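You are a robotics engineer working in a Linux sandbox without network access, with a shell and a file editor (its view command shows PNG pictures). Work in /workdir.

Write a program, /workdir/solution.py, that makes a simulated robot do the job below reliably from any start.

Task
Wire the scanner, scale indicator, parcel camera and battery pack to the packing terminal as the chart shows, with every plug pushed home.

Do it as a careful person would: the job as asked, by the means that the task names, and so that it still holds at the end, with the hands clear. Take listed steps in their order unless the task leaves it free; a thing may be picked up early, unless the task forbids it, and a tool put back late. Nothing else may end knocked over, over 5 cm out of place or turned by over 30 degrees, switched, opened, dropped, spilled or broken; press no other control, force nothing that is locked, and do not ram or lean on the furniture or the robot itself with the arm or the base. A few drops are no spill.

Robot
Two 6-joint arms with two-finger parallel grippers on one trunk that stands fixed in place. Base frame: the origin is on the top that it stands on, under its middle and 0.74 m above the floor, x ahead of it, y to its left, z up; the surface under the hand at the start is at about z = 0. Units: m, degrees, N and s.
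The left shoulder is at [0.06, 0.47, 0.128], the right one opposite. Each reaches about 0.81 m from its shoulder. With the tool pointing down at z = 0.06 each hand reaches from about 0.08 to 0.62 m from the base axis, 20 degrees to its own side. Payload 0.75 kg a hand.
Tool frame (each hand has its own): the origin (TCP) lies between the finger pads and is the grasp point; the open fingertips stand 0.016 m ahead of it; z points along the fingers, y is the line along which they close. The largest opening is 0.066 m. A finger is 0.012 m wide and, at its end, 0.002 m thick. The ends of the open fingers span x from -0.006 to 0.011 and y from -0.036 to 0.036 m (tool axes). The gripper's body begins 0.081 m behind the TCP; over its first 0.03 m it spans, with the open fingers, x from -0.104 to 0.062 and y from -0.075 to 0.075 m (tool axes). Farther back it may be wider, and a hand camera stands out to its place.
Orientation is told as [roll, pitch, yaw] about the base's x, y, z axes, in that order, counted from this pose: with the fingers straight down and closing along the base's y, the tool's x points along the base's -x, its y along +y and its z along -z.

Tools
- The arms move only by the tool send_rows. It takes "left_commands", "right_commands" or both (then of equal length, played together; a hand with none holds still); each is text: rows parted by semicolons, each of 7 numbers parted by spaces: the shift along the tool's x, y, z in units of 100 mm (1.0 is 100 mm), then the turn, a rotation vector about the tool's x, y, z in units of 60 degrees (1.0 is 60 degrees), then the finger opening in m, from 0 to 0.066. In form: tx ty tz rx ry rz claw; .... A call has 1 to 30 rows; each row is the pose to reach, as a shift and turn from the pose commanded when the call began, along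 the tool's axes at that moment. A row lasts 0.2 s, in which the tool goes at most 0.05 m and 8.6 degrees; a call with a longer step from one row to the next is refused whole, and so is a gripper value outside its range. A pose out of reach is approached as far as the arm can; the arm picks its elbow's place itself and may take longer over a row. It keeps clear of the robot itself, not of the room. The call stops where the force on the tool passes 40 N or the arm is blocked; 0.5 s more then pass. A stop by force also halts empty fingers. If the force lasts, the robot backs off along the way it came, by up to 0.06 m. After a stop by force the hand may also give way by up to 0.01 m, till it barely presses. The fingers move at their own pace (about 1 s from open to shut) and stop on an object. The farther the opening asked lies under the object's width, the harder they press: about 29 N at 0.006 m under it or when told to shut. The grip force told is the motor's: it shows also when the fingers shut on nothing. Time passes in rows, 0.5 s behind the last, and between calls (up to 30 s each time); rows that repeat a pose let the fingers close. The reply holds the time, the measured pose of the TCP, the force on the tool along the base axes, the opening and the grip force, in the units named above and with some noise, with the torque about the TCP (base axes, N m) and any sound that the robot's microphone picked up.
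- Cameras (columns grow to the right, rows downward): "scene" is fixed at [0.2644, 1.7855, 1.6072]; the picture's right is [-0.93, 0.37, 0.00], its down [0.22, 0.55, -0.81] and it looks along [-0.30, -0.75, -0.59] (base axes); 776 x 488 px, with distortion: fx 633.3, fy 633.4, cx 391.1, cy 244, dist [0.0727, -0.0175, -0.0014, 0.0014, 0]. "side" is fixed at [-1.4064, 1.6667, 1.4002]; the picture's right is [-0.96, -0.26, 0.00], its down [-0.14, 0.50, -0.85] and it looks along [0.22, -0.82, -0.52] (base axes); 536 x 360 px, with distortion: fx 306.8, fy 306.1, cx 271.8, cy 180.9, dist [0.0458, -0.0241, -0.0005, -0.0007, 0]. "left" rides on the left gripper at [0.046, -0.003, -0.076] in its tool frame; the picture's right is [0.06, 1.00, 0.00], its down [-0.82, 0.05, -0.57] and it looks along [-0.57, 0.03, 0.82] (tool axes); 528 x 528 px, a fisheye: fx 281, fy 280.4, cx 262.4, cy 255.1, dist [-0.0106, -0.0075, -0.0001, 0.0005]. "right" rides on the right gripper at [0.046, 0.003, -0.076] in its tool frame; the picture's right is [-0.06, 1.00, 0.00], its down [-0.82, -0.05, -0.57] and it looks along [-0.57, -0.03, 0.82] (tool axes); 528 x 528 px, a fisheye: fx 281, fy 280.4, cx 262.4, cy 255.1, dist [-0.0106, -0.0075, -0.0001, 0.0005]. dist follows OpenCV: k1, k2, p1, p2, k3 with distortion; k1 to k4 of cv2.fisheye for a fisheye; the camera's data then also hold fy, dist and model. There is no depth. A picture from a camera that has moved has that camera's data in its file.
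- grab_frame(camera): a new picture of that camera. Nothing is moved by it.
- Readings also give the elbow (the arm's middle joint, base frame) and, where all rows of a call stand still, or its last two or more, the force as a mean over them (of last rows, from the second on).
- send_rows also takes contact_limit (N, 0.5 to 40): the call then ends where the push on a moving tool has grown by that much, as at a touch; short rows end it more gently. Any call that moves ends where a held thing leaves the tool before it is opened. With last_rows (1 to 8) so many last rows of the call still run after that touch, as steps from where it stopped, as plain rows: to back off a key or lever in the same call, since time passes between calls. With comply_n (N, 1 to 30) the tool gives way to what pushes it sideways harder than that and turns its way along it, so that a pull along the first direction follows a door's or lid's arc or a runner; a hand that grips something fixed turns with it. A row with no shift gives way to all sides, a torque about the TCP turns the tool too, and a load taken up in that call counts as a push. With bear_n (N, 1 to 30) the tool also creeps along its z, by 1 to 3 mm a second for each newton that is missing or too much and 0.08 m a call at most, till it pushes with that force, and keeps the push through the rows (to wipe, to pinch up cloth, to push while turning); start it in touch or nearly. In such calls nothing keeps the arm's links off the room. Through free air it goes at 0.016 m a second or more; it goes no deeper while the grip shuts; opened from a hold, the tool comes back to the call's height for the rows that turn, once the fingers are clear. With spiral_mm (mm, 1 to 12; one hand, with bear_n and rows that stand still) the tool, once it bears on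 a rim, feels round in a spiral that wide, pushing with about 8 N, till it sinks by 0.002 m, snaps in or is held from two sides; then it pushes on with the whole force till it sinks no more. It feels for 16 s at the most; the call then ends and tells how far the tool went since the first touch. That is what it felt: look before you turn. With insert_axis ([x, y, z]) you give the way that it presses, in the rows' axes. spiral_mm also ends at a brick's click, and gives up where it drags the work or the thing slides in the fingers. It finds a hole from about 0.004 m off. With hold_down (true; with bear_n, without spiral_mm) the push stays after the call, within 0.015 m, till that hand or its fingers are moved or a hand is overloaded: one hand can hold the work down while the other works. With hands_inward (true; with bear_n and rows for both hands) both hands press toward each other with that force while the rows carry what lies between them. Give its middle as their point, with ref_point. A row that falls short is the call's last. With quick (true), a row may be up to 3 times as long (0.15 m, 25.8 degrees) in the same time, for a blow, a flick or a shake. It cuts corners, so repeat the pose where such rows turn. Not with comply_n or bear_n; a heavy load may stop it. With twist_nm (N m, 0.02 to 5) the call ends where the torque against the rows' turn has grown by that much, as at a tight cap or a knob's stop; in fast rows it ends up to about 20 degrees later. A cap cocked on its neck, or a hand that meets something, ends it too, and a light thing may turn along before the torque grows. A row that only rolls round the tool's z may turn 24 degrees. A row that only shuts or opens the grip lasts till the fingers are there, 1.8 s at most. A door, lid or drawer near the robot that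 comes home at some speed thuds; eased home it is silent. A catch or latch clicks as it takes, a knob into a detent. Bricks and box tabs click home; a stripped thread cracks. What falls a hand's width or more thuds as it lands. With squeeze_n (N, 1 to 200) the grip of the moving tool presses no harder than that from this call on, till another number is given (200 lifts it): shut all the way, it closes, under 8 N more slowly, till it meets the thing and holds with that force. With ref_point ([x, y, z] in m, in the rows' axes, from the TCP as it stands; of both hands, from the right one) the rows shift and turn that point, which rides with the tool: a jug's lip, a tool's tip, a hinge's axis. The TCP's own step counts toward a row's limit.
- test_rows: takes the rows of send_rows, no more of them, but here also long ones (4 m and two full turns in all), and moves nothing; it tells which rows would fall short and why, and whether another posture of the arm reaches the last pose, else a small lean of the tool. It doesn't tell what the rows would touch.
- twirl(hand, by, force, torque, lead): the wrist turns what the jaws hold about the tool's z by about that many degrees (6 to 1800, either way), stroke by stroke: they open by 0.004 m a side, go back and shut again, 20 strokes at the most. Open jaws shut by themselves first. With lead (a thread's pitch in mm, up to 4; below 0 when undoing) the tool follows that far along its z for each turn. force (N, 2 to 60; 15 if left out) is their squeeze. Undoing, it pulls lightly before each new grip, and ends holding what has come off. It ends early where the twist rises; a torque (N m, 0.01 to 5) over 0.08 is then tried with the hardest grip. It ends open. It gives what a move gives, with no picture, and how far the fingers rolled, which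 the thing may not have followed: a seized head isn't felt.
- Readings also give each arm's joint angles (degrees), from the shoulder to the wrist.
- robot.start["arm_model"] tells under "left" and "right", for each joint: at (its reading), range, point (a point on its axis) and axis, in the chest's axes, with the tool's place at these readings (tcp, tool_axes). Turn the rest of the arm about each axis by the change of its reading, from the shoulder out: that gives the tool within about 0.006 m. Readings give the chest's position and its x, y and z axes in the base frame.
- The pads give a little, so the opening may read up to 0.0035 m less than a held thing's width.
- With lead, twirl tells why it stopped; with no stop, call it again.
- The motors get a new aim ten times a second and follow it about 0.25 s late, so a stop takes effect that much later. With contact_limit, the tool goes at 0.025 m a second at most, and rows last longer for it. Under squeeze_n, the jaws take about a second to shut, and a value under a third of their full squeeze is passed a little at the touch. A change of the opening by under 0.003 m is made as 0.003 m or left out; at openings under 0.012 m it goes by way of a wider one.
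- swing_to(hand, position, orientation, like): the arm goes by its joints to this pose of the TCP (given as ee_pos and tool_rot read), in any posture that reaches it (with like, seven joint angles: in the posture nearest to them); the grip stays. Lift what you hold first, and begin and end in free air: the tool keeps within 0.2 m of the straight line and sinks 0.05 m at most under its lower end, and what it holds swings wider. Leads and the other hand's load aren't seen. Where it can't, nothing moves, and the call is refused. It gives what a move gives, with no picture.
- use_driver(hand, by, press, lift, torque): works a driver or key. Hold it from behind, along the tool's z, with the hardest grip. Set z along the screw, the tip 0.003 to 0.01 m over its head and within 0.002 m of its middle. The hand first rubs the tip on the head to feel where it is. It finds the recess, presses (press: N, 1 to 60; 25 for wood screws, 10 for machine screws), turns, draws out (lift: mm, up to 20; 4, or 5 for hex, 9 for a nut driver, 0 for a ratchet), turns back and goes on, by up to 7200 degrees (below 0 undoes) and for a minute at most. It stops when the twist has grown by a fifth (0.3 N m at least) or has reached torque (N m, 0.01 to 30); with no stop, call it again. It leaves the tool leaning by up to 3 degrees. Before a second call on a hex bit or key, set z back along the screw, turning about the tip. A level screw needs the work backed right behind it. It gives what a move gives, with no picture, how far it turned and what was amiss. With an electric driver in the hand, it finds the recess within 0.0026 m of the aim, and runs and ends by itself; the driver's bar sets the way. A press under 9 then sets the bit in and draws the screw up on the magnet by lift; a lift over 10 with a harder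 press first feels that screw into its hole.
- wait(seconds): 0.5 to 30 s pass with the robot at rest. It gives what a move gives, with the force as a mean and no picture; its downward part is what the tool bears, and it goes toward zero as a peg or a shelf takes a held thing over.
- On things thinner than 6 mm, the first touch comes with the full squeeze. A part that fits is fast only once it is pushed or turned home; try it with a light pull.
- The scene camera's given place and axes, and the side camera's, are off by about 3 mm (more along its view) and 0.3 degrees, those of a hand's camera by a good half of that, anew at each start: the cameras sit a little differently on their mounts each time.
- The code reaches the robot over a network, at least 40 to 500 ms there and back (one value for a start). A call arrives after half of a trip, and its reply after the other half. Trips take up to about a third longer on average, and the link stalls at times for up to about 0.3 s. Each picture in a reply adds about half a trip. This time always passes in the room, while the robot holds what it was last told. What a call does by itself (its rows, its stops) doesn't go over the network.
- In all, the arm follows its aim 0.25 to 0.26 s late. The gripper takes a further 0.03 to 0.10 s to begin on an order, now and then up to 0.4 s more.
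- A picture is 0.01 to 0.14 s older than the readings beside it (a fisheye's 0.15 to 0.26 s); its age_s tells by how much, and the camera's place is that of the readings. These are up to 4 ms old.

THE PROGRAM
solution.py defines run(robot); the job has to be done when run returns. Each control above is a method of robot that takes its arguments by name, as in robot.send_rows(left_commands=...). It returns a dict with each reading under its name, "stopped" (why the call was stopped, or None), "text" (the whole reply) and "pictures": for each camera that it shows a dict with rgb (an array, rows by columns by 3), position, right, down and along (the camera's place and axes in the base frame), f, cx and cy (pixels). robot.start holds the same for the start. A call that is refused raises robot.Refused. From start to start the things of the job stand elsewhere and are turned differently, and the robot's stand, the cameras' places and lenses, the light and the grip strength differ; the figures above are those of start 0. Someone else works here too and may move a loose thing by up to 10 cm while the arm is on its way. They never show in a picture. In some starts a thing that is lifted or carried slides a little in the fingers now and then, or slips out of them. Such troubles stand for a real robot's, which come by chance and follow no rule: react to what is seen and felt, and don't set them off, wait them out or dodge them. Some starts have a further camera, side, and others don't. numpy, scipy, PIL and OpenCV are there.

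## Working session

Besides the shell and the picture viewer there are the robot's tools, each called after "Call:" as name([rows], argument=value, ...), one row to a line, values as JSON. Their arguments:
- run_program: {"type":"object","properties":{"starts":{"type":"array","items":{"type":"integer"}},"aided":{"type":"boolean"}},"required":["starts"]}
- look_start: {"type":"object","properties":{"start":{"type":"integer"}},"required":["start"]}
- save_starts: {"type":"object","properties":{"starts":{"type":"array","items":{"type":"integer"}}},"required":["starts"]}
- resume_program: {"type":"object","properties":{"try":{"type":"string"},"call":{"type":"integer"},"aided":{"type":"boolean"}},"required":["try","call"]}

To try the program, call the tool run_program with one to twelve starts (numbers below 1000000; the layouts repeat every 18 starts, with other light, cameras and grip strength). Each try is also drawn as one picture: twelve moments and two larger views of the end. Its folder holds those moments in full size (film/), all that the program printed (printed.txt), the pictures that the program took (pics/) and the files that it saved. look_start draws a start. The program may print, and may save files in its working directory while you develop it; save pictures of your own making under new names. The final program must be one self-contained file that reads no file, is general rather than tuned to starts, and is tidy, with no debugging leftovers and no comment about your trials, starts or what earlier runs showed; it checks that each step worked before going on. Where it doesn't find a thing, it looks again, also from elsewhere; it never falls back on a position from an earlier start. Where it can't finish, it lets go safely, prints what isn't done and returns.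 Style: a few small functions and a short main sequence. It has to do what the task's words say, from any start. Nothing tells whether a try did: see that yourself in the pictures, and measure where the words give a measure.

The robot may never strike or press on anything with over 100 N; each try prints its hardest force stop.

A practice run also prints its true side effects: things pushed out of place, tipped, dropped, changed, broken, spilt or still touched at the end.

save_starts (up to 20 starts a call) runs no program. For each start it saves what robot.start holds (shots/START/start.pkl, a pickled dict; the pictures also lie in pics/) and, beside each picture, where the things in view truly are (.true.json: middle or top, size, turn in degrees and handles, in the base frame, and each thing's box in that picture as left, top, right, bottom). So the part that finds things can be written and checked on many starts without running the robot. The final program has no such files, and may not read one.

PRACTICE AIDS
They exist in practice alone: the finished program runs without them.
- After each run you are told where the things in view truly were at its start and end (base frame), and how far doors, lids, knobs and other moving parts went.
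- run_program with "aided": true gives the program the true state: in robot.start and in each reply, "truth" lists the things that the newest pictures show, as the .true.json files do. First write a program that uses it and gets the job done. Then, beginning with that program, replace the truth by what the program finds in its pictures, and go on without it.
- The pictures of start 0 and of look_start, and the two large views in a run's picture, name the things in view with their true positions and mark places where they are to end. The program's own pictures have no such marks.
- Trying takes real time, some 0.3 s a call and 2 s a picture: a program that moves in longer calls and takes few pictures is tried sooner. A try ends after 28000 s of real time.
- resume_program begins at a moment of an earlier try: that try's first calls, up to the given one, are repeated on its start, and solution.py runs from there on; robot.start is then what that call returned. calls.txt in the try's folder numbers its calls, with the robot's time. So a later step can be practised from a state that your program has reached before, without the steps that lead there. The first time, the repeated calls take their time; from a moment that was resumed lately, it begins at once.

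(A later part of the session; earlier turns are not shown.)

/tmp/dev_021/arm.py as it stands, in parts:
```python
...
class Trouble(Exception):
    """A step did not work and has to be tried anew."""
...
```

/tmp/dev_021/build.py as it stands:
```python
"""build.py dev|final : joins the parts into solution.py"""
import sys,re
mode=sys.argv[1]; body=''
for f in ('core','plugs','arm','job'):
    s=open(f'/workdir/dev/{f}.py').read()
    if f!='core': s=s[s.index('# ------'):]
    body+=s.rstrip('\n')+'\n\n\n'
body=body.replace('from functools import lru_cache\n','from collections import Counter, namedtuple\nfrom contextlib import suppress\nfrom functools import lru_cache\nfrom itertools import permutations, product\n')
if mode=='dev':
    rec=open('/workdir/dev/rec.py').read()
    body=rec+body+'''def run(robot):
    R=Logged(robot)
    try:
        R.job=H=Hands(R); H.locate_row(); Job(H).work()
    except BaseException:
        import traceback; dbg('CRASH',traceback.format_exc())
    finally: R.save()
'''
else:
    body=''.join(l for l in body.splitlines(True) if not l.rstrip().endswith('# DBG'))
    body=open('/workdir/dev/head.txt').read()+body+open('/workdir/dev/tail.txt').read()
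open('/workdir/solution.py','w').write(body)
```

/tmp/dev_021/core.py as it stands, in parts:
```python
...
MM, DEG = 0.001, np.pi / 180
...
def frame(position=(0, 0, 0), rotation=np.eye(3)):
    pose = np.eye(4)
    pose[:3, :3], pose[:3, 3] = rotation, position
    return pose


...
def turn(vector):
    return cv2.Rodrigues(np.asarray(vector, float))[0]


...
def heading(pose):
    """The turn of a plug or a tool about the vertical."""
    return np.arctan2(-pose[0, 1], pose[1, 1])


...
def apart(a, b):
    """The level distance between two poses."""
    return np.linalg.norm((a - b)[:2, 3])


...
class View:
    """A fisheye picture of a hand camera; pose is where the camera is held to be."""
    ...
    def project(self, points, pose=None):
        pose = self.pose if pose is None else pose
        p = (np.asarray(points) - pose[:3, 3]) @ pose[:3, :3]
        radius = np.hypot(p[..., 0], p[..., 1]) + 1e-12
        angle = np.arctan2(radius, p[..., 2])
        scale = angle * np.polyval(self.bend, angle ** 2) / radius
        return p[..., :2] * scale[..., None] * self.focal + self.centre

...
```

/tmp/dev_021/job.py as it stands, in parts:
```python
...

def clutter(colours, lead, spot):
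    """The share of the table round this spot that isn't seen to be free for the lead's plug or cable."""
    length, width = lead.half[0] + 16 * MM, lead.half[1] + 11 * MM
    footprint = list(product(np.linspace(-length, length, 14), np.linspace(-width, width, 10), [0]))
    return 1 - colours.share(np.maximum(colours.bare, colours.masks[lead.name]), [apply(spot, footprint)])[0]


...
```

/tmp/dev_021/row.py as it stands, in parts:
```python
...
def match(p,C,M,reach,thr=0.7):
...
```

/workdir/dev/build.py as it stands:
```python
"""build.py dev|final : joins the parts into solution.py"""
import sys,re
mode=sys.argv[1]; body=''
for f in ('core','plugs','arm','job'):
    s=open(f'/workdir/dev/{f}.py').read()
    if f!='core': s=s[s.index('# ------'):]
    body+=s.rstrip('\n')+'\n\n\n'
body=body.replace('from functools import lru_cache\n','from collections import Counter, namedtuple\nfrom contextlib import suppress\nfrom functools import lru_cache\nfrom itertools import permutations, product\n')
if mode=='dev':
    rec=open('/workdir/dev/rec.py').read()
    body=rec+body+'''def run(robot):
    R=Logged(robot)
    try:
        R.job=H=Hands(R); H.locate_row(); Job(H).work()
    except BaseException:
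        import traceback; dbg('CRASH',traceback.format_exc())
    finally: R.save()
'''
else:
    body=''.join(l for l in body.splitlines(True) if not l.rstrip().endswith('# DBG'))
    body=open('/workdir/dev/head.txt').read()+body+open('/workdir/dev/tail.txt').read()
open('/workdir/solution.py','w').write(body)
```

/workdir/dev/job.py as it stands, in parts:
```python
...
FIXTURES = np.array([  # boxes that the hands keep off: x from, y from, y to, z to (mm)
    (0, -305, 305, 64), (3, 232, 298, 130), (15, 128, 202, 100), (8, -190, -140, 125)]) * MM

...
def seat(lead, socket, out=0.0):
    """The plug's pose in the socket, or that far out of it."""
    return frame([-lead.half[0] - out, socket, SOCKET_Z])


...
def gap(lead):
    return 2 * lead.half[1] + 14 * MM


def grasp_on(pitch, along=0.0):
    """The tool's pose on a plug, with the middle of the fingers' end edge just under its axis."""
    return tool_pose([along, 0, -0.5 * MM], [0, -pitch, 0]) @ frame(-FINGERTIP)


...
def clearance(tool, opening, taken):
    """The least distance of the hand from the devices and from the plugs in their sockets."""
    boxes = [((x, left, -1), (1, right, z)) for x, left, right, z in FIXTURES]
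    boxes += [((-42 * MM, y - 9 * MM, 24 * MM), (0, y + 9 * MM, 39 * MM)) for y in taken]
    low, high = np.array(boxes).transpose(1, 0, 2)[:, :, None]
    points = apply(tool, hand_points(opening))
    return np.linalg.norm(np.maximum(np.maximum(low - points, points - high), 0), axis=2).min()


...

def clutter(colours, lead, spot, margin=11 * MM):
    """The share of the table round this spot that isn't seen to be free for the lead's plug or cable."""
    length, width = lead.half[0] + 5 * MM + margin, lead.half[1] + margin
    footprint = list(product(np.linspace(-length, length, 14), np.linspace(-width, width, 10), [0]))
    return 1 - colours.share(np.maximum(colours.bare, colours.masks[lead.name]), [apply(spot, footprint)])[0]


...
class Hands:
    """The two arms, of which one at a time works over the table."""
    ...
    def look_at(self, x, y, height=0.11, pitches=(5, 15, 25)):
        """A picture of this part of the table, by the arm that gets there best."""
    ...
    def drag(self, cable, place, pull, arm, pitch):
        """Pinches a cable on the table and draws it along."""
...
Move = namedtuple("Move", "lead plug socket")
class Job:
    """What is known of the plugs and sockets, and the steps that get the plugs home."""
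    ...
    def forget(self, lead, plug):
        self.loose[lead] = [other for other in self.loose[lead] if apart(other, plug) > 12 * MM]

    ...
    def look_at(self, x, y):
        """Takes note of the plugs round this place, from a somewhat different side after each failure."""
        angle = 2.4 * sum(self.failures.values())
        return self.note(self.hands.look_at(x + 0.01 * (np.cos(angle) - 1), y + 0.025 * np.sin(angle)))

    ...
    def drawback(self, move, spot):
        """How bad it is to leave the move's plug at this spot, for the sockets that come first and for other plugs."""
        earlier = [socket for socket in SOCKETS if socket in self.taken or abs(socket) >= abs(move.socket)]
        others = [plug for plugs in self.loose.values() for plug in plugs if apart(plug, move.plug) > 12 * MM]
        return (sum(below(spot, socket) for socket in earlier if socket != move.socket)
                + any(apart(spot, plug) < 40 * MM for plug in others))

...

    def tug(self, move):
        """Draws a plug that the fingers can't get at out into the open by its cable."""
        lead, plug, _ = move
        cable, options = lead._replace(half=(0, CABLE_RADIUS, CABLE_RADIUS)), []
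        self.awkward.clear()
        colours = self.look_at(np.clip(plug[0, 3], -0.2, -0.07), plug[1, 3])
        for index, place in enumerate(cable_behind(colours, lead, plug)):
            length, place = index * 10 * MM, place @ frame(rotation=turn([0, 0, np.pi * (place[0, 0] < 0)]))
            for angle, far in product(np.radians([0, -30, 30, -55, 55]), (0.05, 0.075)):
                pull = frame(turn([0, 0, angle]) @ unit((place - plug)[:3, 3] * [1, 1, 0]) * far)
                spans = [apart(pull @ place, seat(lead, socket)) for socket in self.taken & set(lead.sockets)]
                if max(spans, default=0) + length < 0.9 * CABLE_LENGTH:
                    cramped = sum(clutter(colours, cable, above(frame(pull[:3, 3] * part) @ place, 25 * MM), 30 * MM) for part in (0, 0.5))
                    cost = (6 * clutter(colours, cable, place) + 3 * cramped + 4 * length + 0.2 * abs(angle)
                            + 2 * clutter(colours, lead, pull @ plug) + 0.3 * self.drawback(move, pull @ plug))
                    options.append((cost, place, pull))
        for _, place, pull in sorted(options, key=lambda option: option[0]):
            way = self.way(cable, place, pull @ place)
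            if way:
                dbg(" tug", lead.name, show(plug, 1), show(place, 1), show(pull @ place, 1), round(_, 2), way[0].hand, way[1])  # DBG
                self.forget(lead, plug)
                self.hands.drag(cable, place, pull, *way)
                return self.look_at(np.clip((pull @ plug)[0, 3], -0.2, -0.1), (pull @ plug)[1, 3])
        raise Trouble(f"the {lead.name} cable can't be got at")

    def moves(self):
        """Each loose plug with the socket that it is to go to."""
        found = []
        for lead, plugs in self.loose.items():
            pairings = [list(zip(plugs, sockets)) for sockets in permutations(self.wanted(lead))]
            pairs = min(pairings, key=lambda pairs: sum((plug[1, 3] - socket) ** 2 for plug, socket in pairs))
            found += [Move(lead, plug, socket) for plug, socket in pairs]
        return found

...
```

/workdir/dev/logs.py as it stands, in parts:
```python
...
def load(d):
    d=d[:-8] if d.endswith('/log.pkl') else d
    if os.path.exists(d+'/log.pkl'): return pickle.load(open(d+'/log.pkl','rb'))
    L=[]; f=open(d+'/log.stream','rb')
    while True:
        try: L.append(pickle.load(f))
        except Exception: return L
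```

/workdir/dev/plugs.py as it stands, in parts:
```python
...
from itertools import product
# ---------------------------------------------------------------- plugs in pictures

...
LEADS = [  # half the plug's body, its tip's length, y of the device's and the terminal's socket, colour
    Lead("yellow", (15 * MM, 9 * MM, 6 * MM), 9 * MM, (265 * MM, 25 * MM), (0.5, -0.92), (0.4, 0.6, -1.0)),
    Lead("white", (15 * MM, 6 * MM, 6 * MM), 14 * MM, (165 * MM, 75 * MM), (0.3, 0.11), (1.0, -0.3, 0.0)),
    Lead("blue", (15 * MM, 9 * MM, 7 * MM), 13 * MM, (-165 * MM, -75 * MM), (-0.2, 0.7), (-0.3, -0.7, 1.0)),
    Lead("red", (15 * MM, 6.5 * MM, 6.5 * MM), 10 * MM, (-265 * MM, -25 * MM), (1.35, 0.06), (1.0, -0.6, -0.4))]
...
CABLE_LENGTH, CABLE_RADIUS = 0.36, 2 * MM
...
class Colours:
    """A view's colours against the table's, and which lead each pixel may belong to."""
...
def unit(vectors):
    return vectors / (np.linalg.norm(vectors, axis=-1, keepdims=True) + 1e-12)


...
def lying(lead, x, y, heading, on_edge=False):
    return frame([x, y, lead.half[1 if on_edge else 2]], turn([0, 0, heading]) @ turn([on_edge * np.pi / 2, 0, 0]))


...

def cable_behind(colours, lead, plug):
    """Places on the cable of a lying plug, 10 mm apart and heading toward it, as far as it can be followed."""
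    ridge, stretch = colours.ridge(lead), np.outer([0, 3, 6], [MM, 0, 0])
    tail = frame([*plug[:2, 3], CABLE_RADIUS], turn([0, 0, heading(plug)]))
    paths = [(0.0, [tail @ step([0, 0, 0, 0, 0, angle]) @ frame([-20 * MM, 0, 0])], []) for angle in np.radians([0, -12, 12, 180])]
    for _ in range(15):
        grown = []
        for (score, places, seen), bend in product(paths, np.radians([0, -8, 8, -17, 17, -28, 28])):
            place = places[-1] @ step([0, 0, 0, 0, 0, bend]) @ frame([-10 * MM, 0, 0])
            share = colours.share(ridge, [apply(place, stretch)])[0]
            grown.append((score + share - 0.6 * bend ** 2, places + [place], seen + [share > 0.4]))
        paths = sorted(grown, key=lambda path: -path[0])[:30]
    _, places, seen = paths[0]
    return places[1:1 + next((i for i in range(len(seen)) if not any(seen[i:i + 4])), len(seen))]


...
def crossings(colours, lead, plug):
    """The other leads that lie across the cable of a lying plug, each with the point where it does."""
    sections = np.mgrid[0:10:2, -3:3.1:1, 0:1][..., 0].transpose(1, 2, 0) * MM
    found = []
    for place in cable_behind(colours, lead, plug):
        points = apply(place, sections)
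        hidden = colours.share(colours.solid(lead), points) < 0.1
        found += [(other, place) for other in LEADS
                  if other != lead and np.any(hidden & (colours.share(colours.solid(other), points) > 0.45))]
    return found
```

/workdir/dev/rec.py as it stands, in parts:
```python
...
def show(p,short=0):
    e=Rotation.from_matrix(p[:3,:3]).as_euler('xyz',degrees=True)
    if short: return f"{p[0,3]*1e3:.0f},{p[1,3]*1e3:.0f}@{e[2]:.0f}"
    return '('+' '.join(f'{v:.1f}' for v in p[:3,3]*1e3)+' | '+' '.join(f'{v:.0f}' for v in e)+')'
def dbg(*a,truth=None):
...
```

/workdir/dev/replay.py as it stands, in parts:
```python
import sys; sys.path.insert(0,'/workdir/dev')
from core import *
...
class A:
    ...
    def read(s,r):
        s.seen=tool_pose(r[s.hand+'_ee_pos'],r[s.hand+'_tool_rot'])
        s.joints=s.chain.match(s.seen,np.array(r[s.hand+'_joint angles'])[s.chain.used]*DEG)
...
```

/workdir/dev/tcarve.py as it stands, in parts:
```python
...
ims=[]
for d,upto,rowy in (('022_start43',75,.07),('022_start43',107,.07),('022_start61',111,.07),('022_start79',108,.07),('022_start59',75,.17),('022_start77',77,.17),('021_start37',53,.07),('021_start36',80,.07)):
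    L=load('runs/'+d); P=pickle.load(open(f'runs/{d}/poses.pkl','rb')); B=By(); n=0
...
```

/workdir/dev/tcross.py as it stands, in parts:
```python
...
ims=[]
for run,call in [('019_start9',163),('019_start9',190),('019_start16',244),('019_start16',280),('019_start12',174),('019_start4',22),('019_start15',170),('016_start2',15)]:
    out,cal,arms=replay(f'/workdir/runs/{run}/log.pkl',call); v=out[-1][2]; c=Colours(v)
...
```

View /workdir/view/a.png

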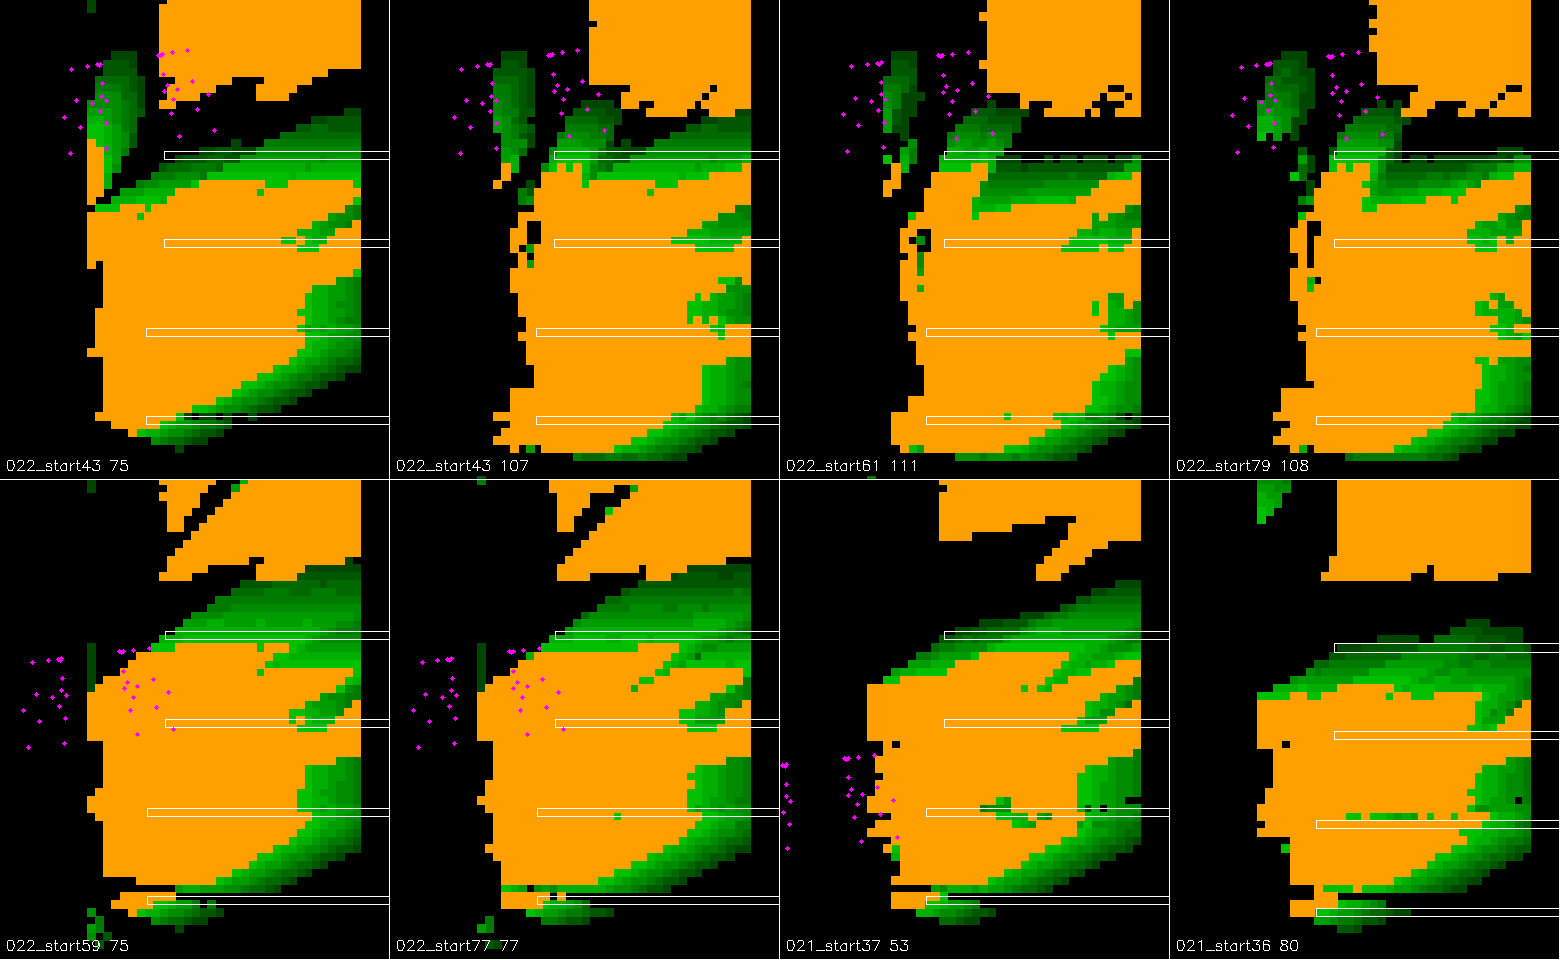

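```bash
cd /workdir; python - <<'E'
def sub(f,a,b,n=1):
    s=open(f).read(); assert s.count(a)==n,(f,a,s.count(a)); open(f,'w').write(s.replace(a,b))
sub('dev/plugs.py','def cable_behind(colours, lead, plug):','def cable_behind(colours, lead, plug, most):')
sub('dev/plugs.py','    for _ in range(15):\n        grown','    for _ in range(most):\n        grown')
sub('dev/plugs.py','for place in cable_behind(colours, lead, plug):','for place in cable_behind(colours, lead, plug, 15):')
sub('dev/job.py','''    (0, -305, 305, 64), (3, 232, 298, 130), (15, 128, 202, 100), (8, -190, -140, 125)]) * MM''',
'''    (0, -305, 305, 64), (3, 232, 298, 130), (15, 128, 202, 100), (8, -190, -140, 125),  # the devices
    (-230, -900, -340, 58)]) * MM  # the bench next to them, where other work stands''')
s=open('dev/job.py').read()
a=s.index('    def tug(self, move):'); b=s.index('    def moves(self):')
s=s[:a]+'''    def pulls(self, move, cable, colours):
        """Ways to draw a plug along, best first: where to pinch its cable, the pull, and where the plug ends up."""
        (lead, plug, _), found = move, []
        for index, place in enumerate(cable_behind(colours, lead, plug, 26)):
            length, place = (30 + 10 * index) * MM, place @ frame(rotation=turn([0, 0, np.pi * (place[0, 0] < 0)]))
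            for angle, far in product(np.radians([0, -20, 20, -40, 40]), (0.05, 0.075)):
                out = turn([0, 0, angle]) @ unit((place - plug)[:3, 3] * [1, 1, 0])
                pull = frame(((plug - place)[:3, 3] + out * (length + far)) * [1, 1, 0])
                spot = lying(lead, *(plug[:3, 3] + out * far)[:2], np.arctan2(-out[1], -out[0]))
                spans = [apart(pull @ place, seat(lead, socket)) for socket in self.taken & set(lead.sockets)]
                if max(spans, default=0) + length < CABLE_LENGTH:
                    swept = np.mean([clutter(colours, cable, frame(pull[:3, 3] * part) @ place) for part in (0.3, 0.6, 1)])
                    tight = max(1 - clearance(spot @ grasp_on(22), gap(lead), self.taken) / (30 * MM), 0)
                    cost = (6 * clutter(colours, cable, place) + swept + 4 * length + 0.3 * abs(angle)
                            + 2 * clutter(colours, lead, spot) + 0.3 * self.drawback(move, spot) + tight)
                    found.append((cost, place, pull, spot))
        return [option[1:] for option in sorted(found, key=lambda option: option[0])]

    def tug(self, move):
        """Draws a plug that the fingers can't get at out into the open by its cable."""
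        lead, plug, _ = move
        cable = lead._replace(half=(0, CABLE_RADIUS, CABLE_RADIUS))
        self.awkward.clear()
        for back in (0, 0.06):
            colours = self.look_at(np.clip(plug[0, 3], -0.2, -0.07) - back, plug[1, 3])
            for place, pull, spot in self.pulls(move, cable, colours):
                way = self.way(cable, place, pull @ place)
                if way:
                    dbg(" tug", lead.name, show(plug, 1), show(place, 1), show(pull @ place, 1), show(spot, 1), way[0].hand, way[1])  # DBG
                    self.forget(lead, plug)
                    self.hands.drag(cable, place, pull, *way)
                    return self.look_at(np.clip(spot[0, 3], -0.2, -0.1), spot[1, 3])
        raise Trouble(f"the {lead.name} cable can't be got at")

'''+s[b:]
s=s.replace('''def clutter(colours, lead, spot, margin=11 * MM):''','def clutter(colours, lead, spot):').replace('lead.half[0] + 5 * MM + margin, lead.half[1] + margin','lead.half[0] + 16 * MM, lead.half[1] + 11 * MM')
s=s.replace('The least distance of the hand from the devices and from','The least distance of the hand from the fixtures and from')
open('dev/job.py','w').write(s)
E
cat > dev/ttug.py <<'E'
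import sys; sys.path.insert(0,'/workdir/dev')
from job import *
import pickle,re,time
from logs import load
from replay import replay
cases=[('021_start43',109,'red',(-4,-338,6)),('022_start61',111,'red',(-5,-336,7)),('022_start59',75,'red',(-63,-316,7)),('022_start77',77,'red',(-63,-316,7))]
for r in ('021_start50','021_start53','019_start13','019_start15','019_start16','019_start9'):
    for l in list(filter(lambda l:'  tug' in l,open(f'runs/{r}/dbg.txt')))[:3]:
        m=re.match(r'(\d+)  tug (\w+) (\S+),(\S+)@(\S+)',l)
        cases.append((r,int(m[1]),m[2],tuple(map(float,m.groups()[2:]))))
ims=[]
class R: pass
for r,i,name,p in cases[:12]:
    L=load('runs/'+r); P=pickle.load(open(f'runs/{r}/poses.pkl','rb')); lead=[x for x in LEADS if x.name==name][0]
    rb=R(); rb.start=L[0][2]; H=Hands(rb); H.calibration.state[:2]=(.472,.17 if r[-2:] in('59','77') else .07); J=Job(H)
    plug=lying(lead,p[0]*MM,p[1]*MM,p[2]*DEG); v=View(L[i][2]['pictures'][P[i][0]]); v.pose=P[i][1]; c=Colours(v)
    cable=lead._replace(half=(0,CABLE_RADIUS,CABLE_RADIUS)); t=time.time()
    im=(255*(v.rgb/255)**.75).astype(np.uint8)[...,::-1].copy()
    for place in cable_behind(c,lead,plug,26): cv2.circle(im,tuple(map(int,v.project(place[:3,3]))),2,(255,255,255),-1)
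    for place,pull,spot in J.pulls(Move(lead,plug,lead.sockets[0]),cable,c):
        w=J.way(cable,place,pull@place)
        if w:
            print(r,i,show(place,1),show(pull@place,1),show(spot,1),w[0].hand,w[1],round(time.time()-t,1))
            for q0,q1,col in((place,pull@place,(0,255,255)),(plug,spot,(255,255,0))):
                a,b=[tuple(map(int,v.project(q[:3,3]))) for q in(q0,q1)]; cv2.arrowedLine(im,a,b,col,2)
            break
    else: print(r,i,'none',round(time.time()-t,1))
    im=im[::-1,::-1][90:].copy(); cv2.putText(im,r+f' {i}',(5,20),0,.6,(0,255,255),2); ims.append(cv2.resize(im,None,fx=.75,fy=.75,interpolation=cv2.INTER_AREA))
while len(ims)%4: ims.append(ims[0]*0)
cv2.imwrite('/workdir/view/a.png',np.vstack([np.hstack(ims[i:i+4]) for i in range(0,len(ims),4)]))
E
python dev/ttug.py
```

```text
021_start43 109 none 0.7
022_start61 111 none 0.7
022_start59 75 none 0.7
022_start77 77 none 0.7
021_start50 67 -224,-172@-1 -271,-246@-1 -241,-220@41 right 22 0.7
021_start53 95 -194,-118@-7 -217,-13@-7 -164,-73@-49 left 22 0.6
019_start13 101 -144,-182@26 -188,-205@26 -153,-186@28 right 22 0.8
019_start15 74 -119,-164@-1 -164,-194@-1 -126,-181@19 right 22 0.7
019_start15 230 -109,-103@30 -111,-191@30 -98,-153@72 right 22 0.7
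019_start15 377 -38,-45@-45 -108,6@-45 -64,-48@-51 left 22 0.8
019_start16 117 -127,-164@15 -132,-266@15 -98,-205@61 right 22 0.8
019_start16 391 -90,67@5 -153,122@5 -89,93@-24 left 22 0.9
```

View /workdir/view/a.png

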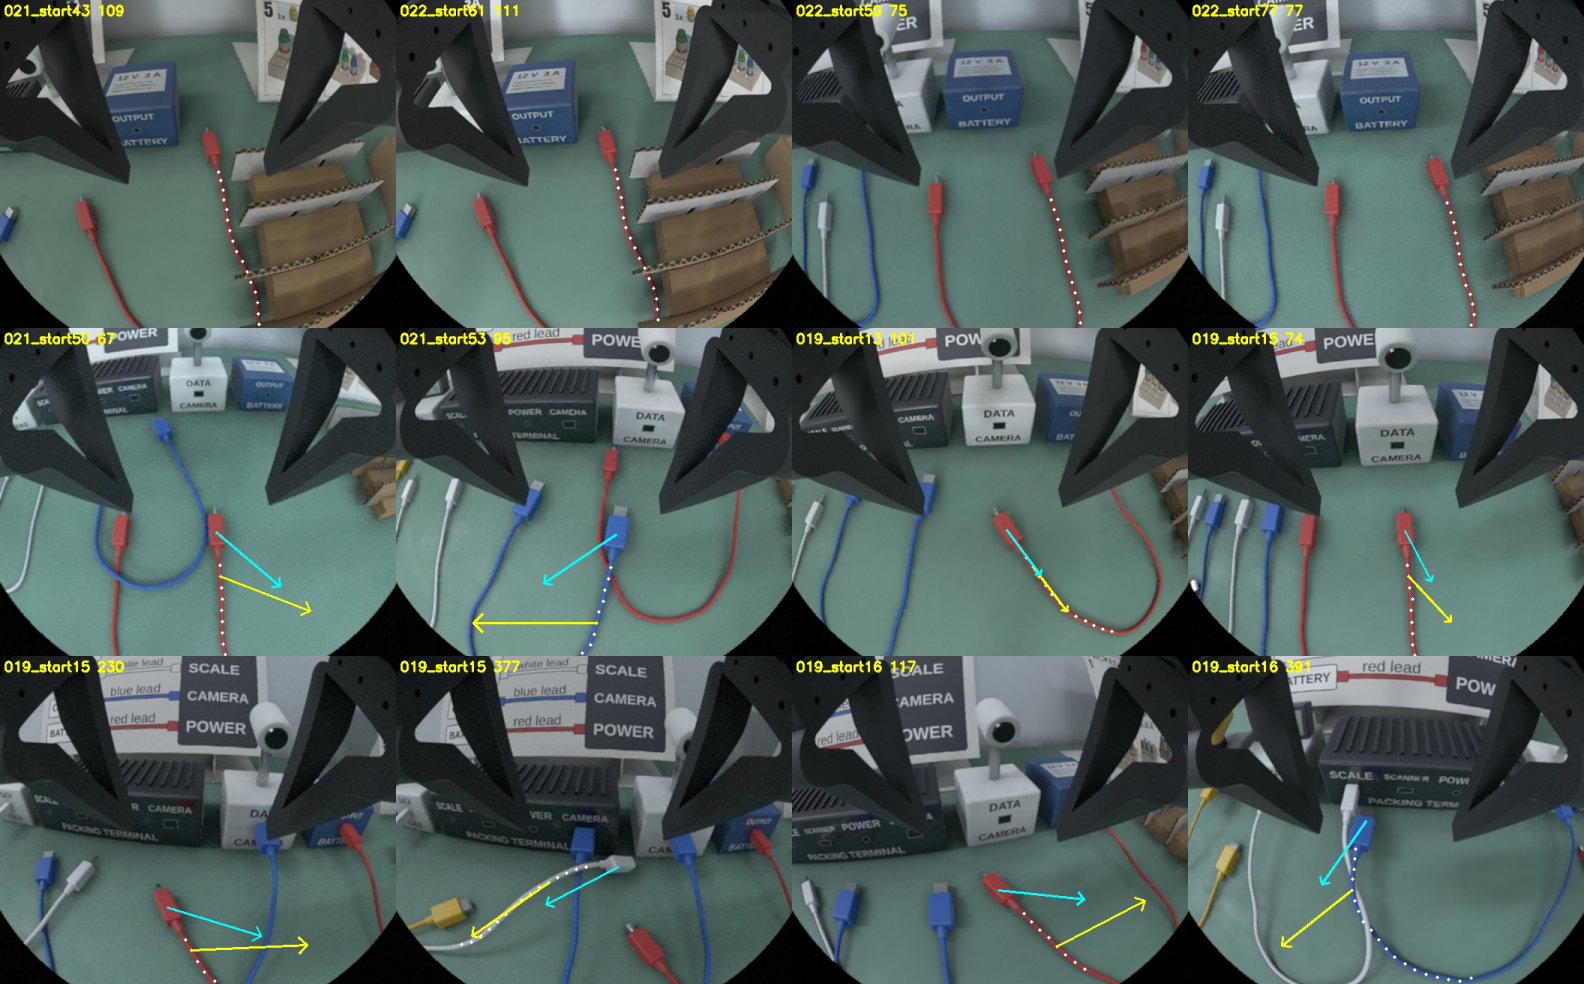

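```bash
cd /workdir; python - <<'E'
def sub(f,a,b,n=1):
    s=open(f).read(); assert s.count(a)==n,(f,a,s.count(a)); open(f,'w').write(s.replace(a,b))
sub('dev/job.py','+ 4 * length + 0.3 * abs(angle)\n','+ 4 * length + 0.2 * abs(angle) + 0.3 * abs(heading(spot))\n')
E
python dev/ttug.py; python dev/build.py dev
```

```text
021_start43 109 none 0.7
022_start61 111 none 0.7
022_start59 75 none 0.7
022_start77 77 none 0.7
021_start50 67 -224,-172@-1 -274,-173@-1 -234,-172@1 right 22 0.6
021_start53 95 -194,-118@-7 -217,-13@-7 -164,-73@-49 left 22 0.6
019_start13 101 -144,-182@26 -198,-176@26 -159,-170@8 right 22 0.8
019_start15 74 -119,-164@-1 -164,-194@-1 -126,-181@19 right 22 0.7
019_start15 230 -109,-103@30 -111,-191@30 -98,-153@72 right 22 0.6
019_start15 377 -38,-45@-45 -108,6@-45 -64,-48@-51 left 22 0.8
019_start16 117 -108,-157@15 -137,-206@15 -99,-172@42 right 22 0.7
019_start16 391 -90,67@5 -153,122@5 -89,93@-24 left 22 0.8
```

Call:
run_program(starts=[43,61,79,59,77,95])

```text
start 43: the program ran to its end; ended at 433 s after 334 calls; force stops 1, the hardest at 40 N; side effects: none; picture: runs/023_start43/film.png
truly, at the start (base frame, m): yellow lead middle [0.316, 0.368, 0.003]; yellow plug middle [0.435, 0.37, 0.006], turned -110.0 degrees; yellow plug middle [0.405, 0.289, 0.006], turned -110.0 degrees; white lead middle [0.249, 0.156, 0.003]; white plug middle [0.363, 0.199, 0.006], turned -90.0 degrees; white plug middle [0.362, 0.113, 0.006], turned -90.0 degrees; blue lead middle [0.274, 0.051, 0.003]; blue plug middle [0.395, 0.05, 0.007], turned -111.0 degrees; blue plug middle [0.364, -0.03, 0.007], turned -111.0 degrees; red lead middle [0.347, -0.251, 0.003]; red plug middle [0.443, -0.185, 0.007], turned -73.0 degrees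; red plug middle [0.468, -0.267, 0.007], turned -73.0 degrees; wiring chart middle [0.668, 0.071, 0.165], turned -93.0 degrees; long divider strip middle [0.336, -0.35, 0.033], turned -90.0 degrees; short divider strip middle [0.38, -0.35, 0.033], turned -90.0 degrees; long divider strip middle [0.292, -0.35, 0.033], turned -90.0 degrees
truly, at the end (base frame, m): yellow lead middle [0.362, 0.216, 0.021]; yellow plug middle [0.457, 0.335, 0.032], turned -90.0 degrees; yellow plug middle [0.457, 0.095, 0.032], turned -90.0 degrees; white lead middle [0.348, 0.191, 0.015]; white plug middle [0.46, 0.235, 0.032], turned -90.0 degrees; white plug middle [0.46, 0.145, 0.032], turned -90.0 degrees; blue lead middle [0.348, -0.051, 0.015]; blue plug middle [0.459, -0.005, 0.032], turned -90.0 degrees; blue plug middle [0.46, -0.095, 0.032], turned -90.0 degrees; red lead middle [0.363, -0.072, 0.02]; red plug middle [0.458, 0.045, 0.032], turned -90.0 degrees; red plug middle [0.458, -0.195, 0.032], turned -90.0 degrees; long divider strip middle [0.292, -0.35, 0.033], turned -90.0 degrees; long divider strip middle [0.336, -0.35, 0.033], turned -90.0 degrees; short divider strip middle [0.38, -0.35, 0.033], turned -90.0 degrees; strip stand middle [0.358, -0.35, 0.011], turned -90.0 degrees

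start 61: the program ran to its end; ended at 554 s after 337 calls; force stops 0; side effects: none; picture: runs/023_start61/film.png
truly, at the start (base frame, m): yellow lead middle [0.316, 0.368, 0.003]; yellow plug middle [0.435, 0.37, 0.006], turned -110.0 degrees; yellow plug middle [0.405, 0.289, 0.006], turned -110.0 degrees; white lead middle [0.249, 0.156, 0.003]; white plug middle [0.363, 0.199, 0.006], turned -90.0 degrees; white plug middle [0.362, 0.113, 0.006], turned -90.0 degrees; blue lead middle [0.274, 0.051, 0.003]; blue plug middle [0.395, 0.05, 0.007], turned -111.0 degrees; blue plug middle [0.364, -0.03, 0.007], turned -111.0 degrees; red lead middle [0.347, -0.251, 0.003]; red plug middle [0.443, -0.185, 0.007], turned -73.0 degrees; red plug middle [0.468, -0.267, 0.007], turned -73.0 degrees; long divider strip middle [0.336, -0.35, 0.033], turned -90.0 degrees; short divider strip middle [0.38, -0.35, 0.033], turned -90.0 degrees; long divider strip middle [0.292, -0.35, 0.033], turned -90.0 degrees; short divider strip middle [0.424, -0.35, 0.033], turned -90.0 degrees
truly, at the end (base frame, m): yellow lead middle [0.362, 0.215, 0.02]; yellow plug middle [0.457, 0.335, 0.032], turned -90.0 degrees; yellow plug middle [0.457, 0.095, 0.032], turned -90.0 degrees; white lead middle [0.348, 0.191, 0.015]; white plug middle [0.46, 0.235, 0.032], turned -90.0 degrees; white plug middle [0.46, 0.145, 0.032], turned -90.0 degrees; blue lead middle [0.348, -0.051, 0.015]; blue plug middle [0.459, -0.005, 0.032], turned -90.0 degrees; blue plug middle [0.459, -0.095, 0.032], turned -90.0 degrees; red lead middle [0.362, -0.072, 0.02]; red plug middle [0.457, 0.045, 0.032], turned -90.0 degrees; red plug middle [0.458, -0.195, 0.032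], turned -90.0 degrees; long divider strip middle [0.292, -0.35, 0.033], turned -90.0 degrees; long divider strip middle [0.336, -0.35, 0.033], turned -90.0 degrees; short divider strip middle [0.38, -0.35, 0.033], turned -90.0 degrees; strip stand middle [0.358, -0.35, 0.011], turned -90.0 degrees

start 79: the program ran to its end; ended at 451 s after 336 calls; force stops 0; side effects: none; picture: runs/023_start79/film.png
truly, at the start (base frame, m): yellow lead middle [0.316, 0.368, 0.003]; yellow plug middle [0.435, 0.37, 0.006], turned -110.0 degrees; yellow plug middle [0.405, 0.289, 0.006], turned -110.0 degrees; white lead middle [0.249, 0.156, 0.003]; white plug middle [0.363, 0.199, 0.006], turned -90.0 degrees; white plug middle [0.362, 0.113, 0.006], turned -90.0 degrees; blue lead middle [0.274, 0.051, 0.003]; blue plug middle [0.395, 0.05, 0.007], turned -111.0 degrees; blue plug middle [0.364, -0.03, 0.007], turned -111.0 degrees; red lead middle [0.347, -0.251, 0.003]; red plug middle [0.443, -0.185, 0.007], turned -73.0 degrees; red plug middle [0.468, -0.267, 0.007], turned -73.0 degrees; wiring chart middle [0.668, 0.071, 0.165], turned -93.0 degrees; long divider strip middle [0.292, -0.35, 0.033], turned -90.0 degrees; long divider strip middle [0.336, -0.35, 0.033], turned -90.0 degrees; short divider strip middle [0.38, -0.35, 0.033], turned -90.0 degrees
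truly, at the end (base frame, m): yellow lead middle [0.362, 0.215, 0.02]; yellow plug middle [0.457, 0.335, 0.032], turned -90.0 degrees; yellow plug middle [0.457, 0.095, 0.032], turned -90.0 degrees; white lead middle [0.348, 0.191, 0.015]; white plug middle [0.46, 0.235, 0.032], turned -90.0 degrees; white plug middle [0.46, 0.145, 0.032], turned -90.0 degrees; blue lead middle [0.348, -0.051, 0.015]; blue plug middle [0.459, -0.005, 0.032], turned -90.0 degrees; red lead middle [0.363, -0.072, 0.02]; red plug middle [0.458, 0.045, 0.032], turned -90.0 degrees; long divider strip middle [0.292, -0.35, 0.033], turned -90.0 degrees; long divider strip middle [0.336, -0.35, 0.033], turned -90.0 degrees; short divider strip middle [0.38, -0.35, 0.033], turned -90.0 degrees; strip stand middle [0.358, -0.35, 0.011], turned -90.0 degrees; short divider strip middle [0.424, -0.35, 0.033], turned -90.0 degrees; ink carton middle [0.358, -0.55, 0.025], turned -90.0 degrees

start 59: the program ran to its end; ended at 421 s after 321 calls; force stops 0; side effects: none; picture: runs/023_start59/film.png
truly, at the start (base frame, m): yellow lead middle [0.299, 0.444, 0.003]; yellow plug middle [0.417, 0.463, 0.006], turned -102.0 degrees; yellow plug middle [0.399, 0.379, 0.006], turned -102.0 degrees; white lead middle [0.243, 0.109, 0.004]; white plug middle [0.348, 0.175, 0.006], turned -83.0 degrees; white plug middle [0.362, 0.081, 0.006], turned -78.0 degrees; blue lead middle [0.319, 0.058, 0.003]; blue plug middle [0.408, 0.131, 0.007], turned -79.0 degrees; blue plug middle [0.446, 0.051, 0.007], turned -72.0 degrees; red lead middle [0.294, -0.118, 0.003]; red plug middle [0.399, -0.061, 0.007], turned -83.0 degrees; red plug middle [0.41, -0.146, 0.007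], turned -83.0 degrees; long divider strip middle [0.292, -0.25, 0.033], turned -90.0 degrees; long divider strip middle [0.336, -0.25, 0.033], turned -90.0 degrees; short divider strip middle [0.38, -0.25, 0.033], turned -90.0 degrees; strip stand middle [0.358, -0.25, 0.011], turned -90.0 degrees
truly, at the end (base frame, m): yellow lead middle [0.362, 0.315, 0.02]; yellow plug middle [0.457, 0.435, 0.032], turned -90.0 degrees; yellow plug middle [0.457, 0.195, 0.032], turned -90.0 degrees; white lead middle [0.348, 0.291, 0.015]; white plug middle [0.46, 0.335, 0.032], turned -90.0 degrees; white plug middle [0.46, 0.245, 0.032], turned -90.0 degrees; blue lead middle [0.348, 0.049, 0.015]; blue plug middle [0.459, 0.095, 0.032], turned -90.0 degrees; blue plug middle [0.459, 0.005, 0.032], turned -90.0 degrees; red lead middle [0.362, 0.026, 0.02]; red plug middle [0.458, 0.145, 0.032], turned -90.0 degrees; red plug middle [0.458, -0.095, 0.032], turned -90.0 degrees; ink carton middle [0.358, -0.45, 0.025], turned -90.0 degrees; long divider strip middle [0.292, -0.25, 0.033], turned -90.0 degrees; long divider strip middle [0.336, -0.25, 0.033], turned -90.0 degrees; short divider strip middle [0.38, -0.25, 0.033], turned -90.0 degrees
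Trying anew: the red cable can't be got at

start 77: the program ran to its end; ended at 429 s after 324 calls; force stops 1, the hardest at 40 N; side effects: none; picture: runs/023_start77/film.png
truly, at the start (base frame, m): yellow lead middle [0.299, 0.444, 0.003]; yellow plug middle [0.417, 0.463, 0.006], turned -102.0 degrees; yellow plug middle [0.399, 0.379, 0.006], turned -102.0 degrees; white lead middle [0.243, 0.109, 0.004]; white plug middle [0.348, 0.175, 0.006], turned -83.0 degrees; white plug middle [0.362, 0.081, 0.006], turned -78.0 degrees; blue lead middle [0.319, 0.058, 0.003]; blue plug middle [0.409, 0.131, 0.007], turned -79.0 degrees; blue plug middle [0.446, 0.051, 0.007], turned -72.0 degrees; red lead middle [0.294, -0.118, 0.003]; red plug middle [0.399, -0.061, 0.007], turned -83.0 degrees; red plug middle [0.41, -0.146, 0.007], turned -83.0 degrees; ink carton middle [0.358, -0.45, 0.025], turned -90.0 degrees; green ink bottle middle [0.431, -0.59, 0.04], turned -110.0 degrees; blue ink bottle middle [0.357, -0.59, 0.04], turned -110.0 degrees; green ink bottle middle [0.283, -0.59, 0.04], turned -90.0 degrees
truly, at the end (base frame, m): yellow lead middle [0.362, 0.315, 0.02]; yellow plug middle [0.457, 0.435, 0.032], turned -90.0 degrees; yellow plug middle [0.457, 0.195, 0.032], turned -90.0 degrees; white lead middle [0.348, 0.291, 0.015]; white plug middle [0.46, 0.335, 0.032], turned -90.0 degrees; white plug middle [0.46, 0.245, 0.032], turned -90.0 degrees; blue lead middle [0.348, 0.049, 0.015]; blue plug middle [0.459, 0.095, 0.032], turned -90.0 degrees; blue plug middle [0.459, 0.005, 0.032], turned -90.0 degrees; red lead middle [0.362, 0.025, 0.021]; red plug middle [0.458, 0.145, 0.032], turned -90.0 degrees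; red plug middle [0.458, -0.095, 0.032], turned -90.0 degrees; ink carton middle [0.358, -0.45, 0.025], turned -90.0 degrees; long divider strip middle [0.292, -0.25, 0.033], turned -90.0 degrees; long divider strip middle [0.336, -0.25, 0.033], turned -90.0 degrees; short divider strip middle [0.38, -0.25, 0.033], turned -90.0 degrees
Trying anew: the red cable can't be got at

start 95: the program ran to its end; ended at 547 s after 363 calls; force stops 2, the hardest at 40 N; side effects: none; picture: runs/023_start95/film.png
truly, at the start (base frame, m): yellow lead middle [0.299, 0.444, 0.003]; yellow plug middle [0.417, 0.463, 0.006], turned -102.0 degrees; yellow plug middle [0.399, 0.379, 0.006], turned -102.0 degrees; white lead middle [0.243, 0.109, 0.004]; white plug middle [0.348, 0.175, 0.006], turned -83.0 degrees; white plug middle [0.362, 0.081, 0.006], turned -78.0 degrees; blue lead middle [0.319, 0.058, 0.003]; blue plug middle [0.409, 0.131, 0.007], turned -79.0 degrees; blue plug middle [0.446, 0.051, 0.007], turned -72.0 degrees; red lead middle [0.294, -0.118, 0.003]; red plug middle [0.399, -0.061, 0.007], turned -83.0 degrees; red plug middle [0.41, -0.146, 0.007], turned -83.0 degrees; long divider strip middle [0.292, -0.25, 0.033], turned -90.0 degrees; long divider strip middle [0.336, -0.25, 0.033], turned -90.0 degrees; short divider strip middle [0.38, -0.25, 0.033], turned -90.0 degrees; strip stand middle [0.358, -0.25, 0.011], turned -90.0 degrees
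truly, at the end (base frame, m): yellow lead middle [0.362, 0.315, 0.021]; yellow plug middle [0.457, 0.435, 0.032], turned -90.0 degrees; yellow plug middle [0.457, 0.195, 0.032], turned -90.0 degrees; white lead middle [0.348, 0.291, 0.015]; white plug middle [0.46, 0.335, 0.032], turned -90.0 degrees; white plug middle [0.46, 0.245, 0.032], turned -90.0 degrees; blue lead middle [0.348, 0.048, 0.015]; blue plug middle [0.459, 0.095, 0.032], turned -90.0 degrees; blue plug middle [0.459, 0.005, 0.032], turned -89.0 degrees; red lead middle [0.362, 0.026, 0.02]; red plug middle [0.458, 0.145, 0.032], turned -90.0 degrees; red plug middle [0.458, -0.095, 0.032], turned -90.0 degrees; ink carton middle [0.358, -0.45, 0.025], turned -90.0 degrees; long divider strip middle [0.292, -0.25, 0.033], turned -90.0 degrees; long divider strip middle [0.336, -0.25, 0.033], turned -90.0 degrees; short divider strip middle [0.38, -0.25, 0.033], turned -90.0 degrees
Trying anew: the red cable can't be got at
```

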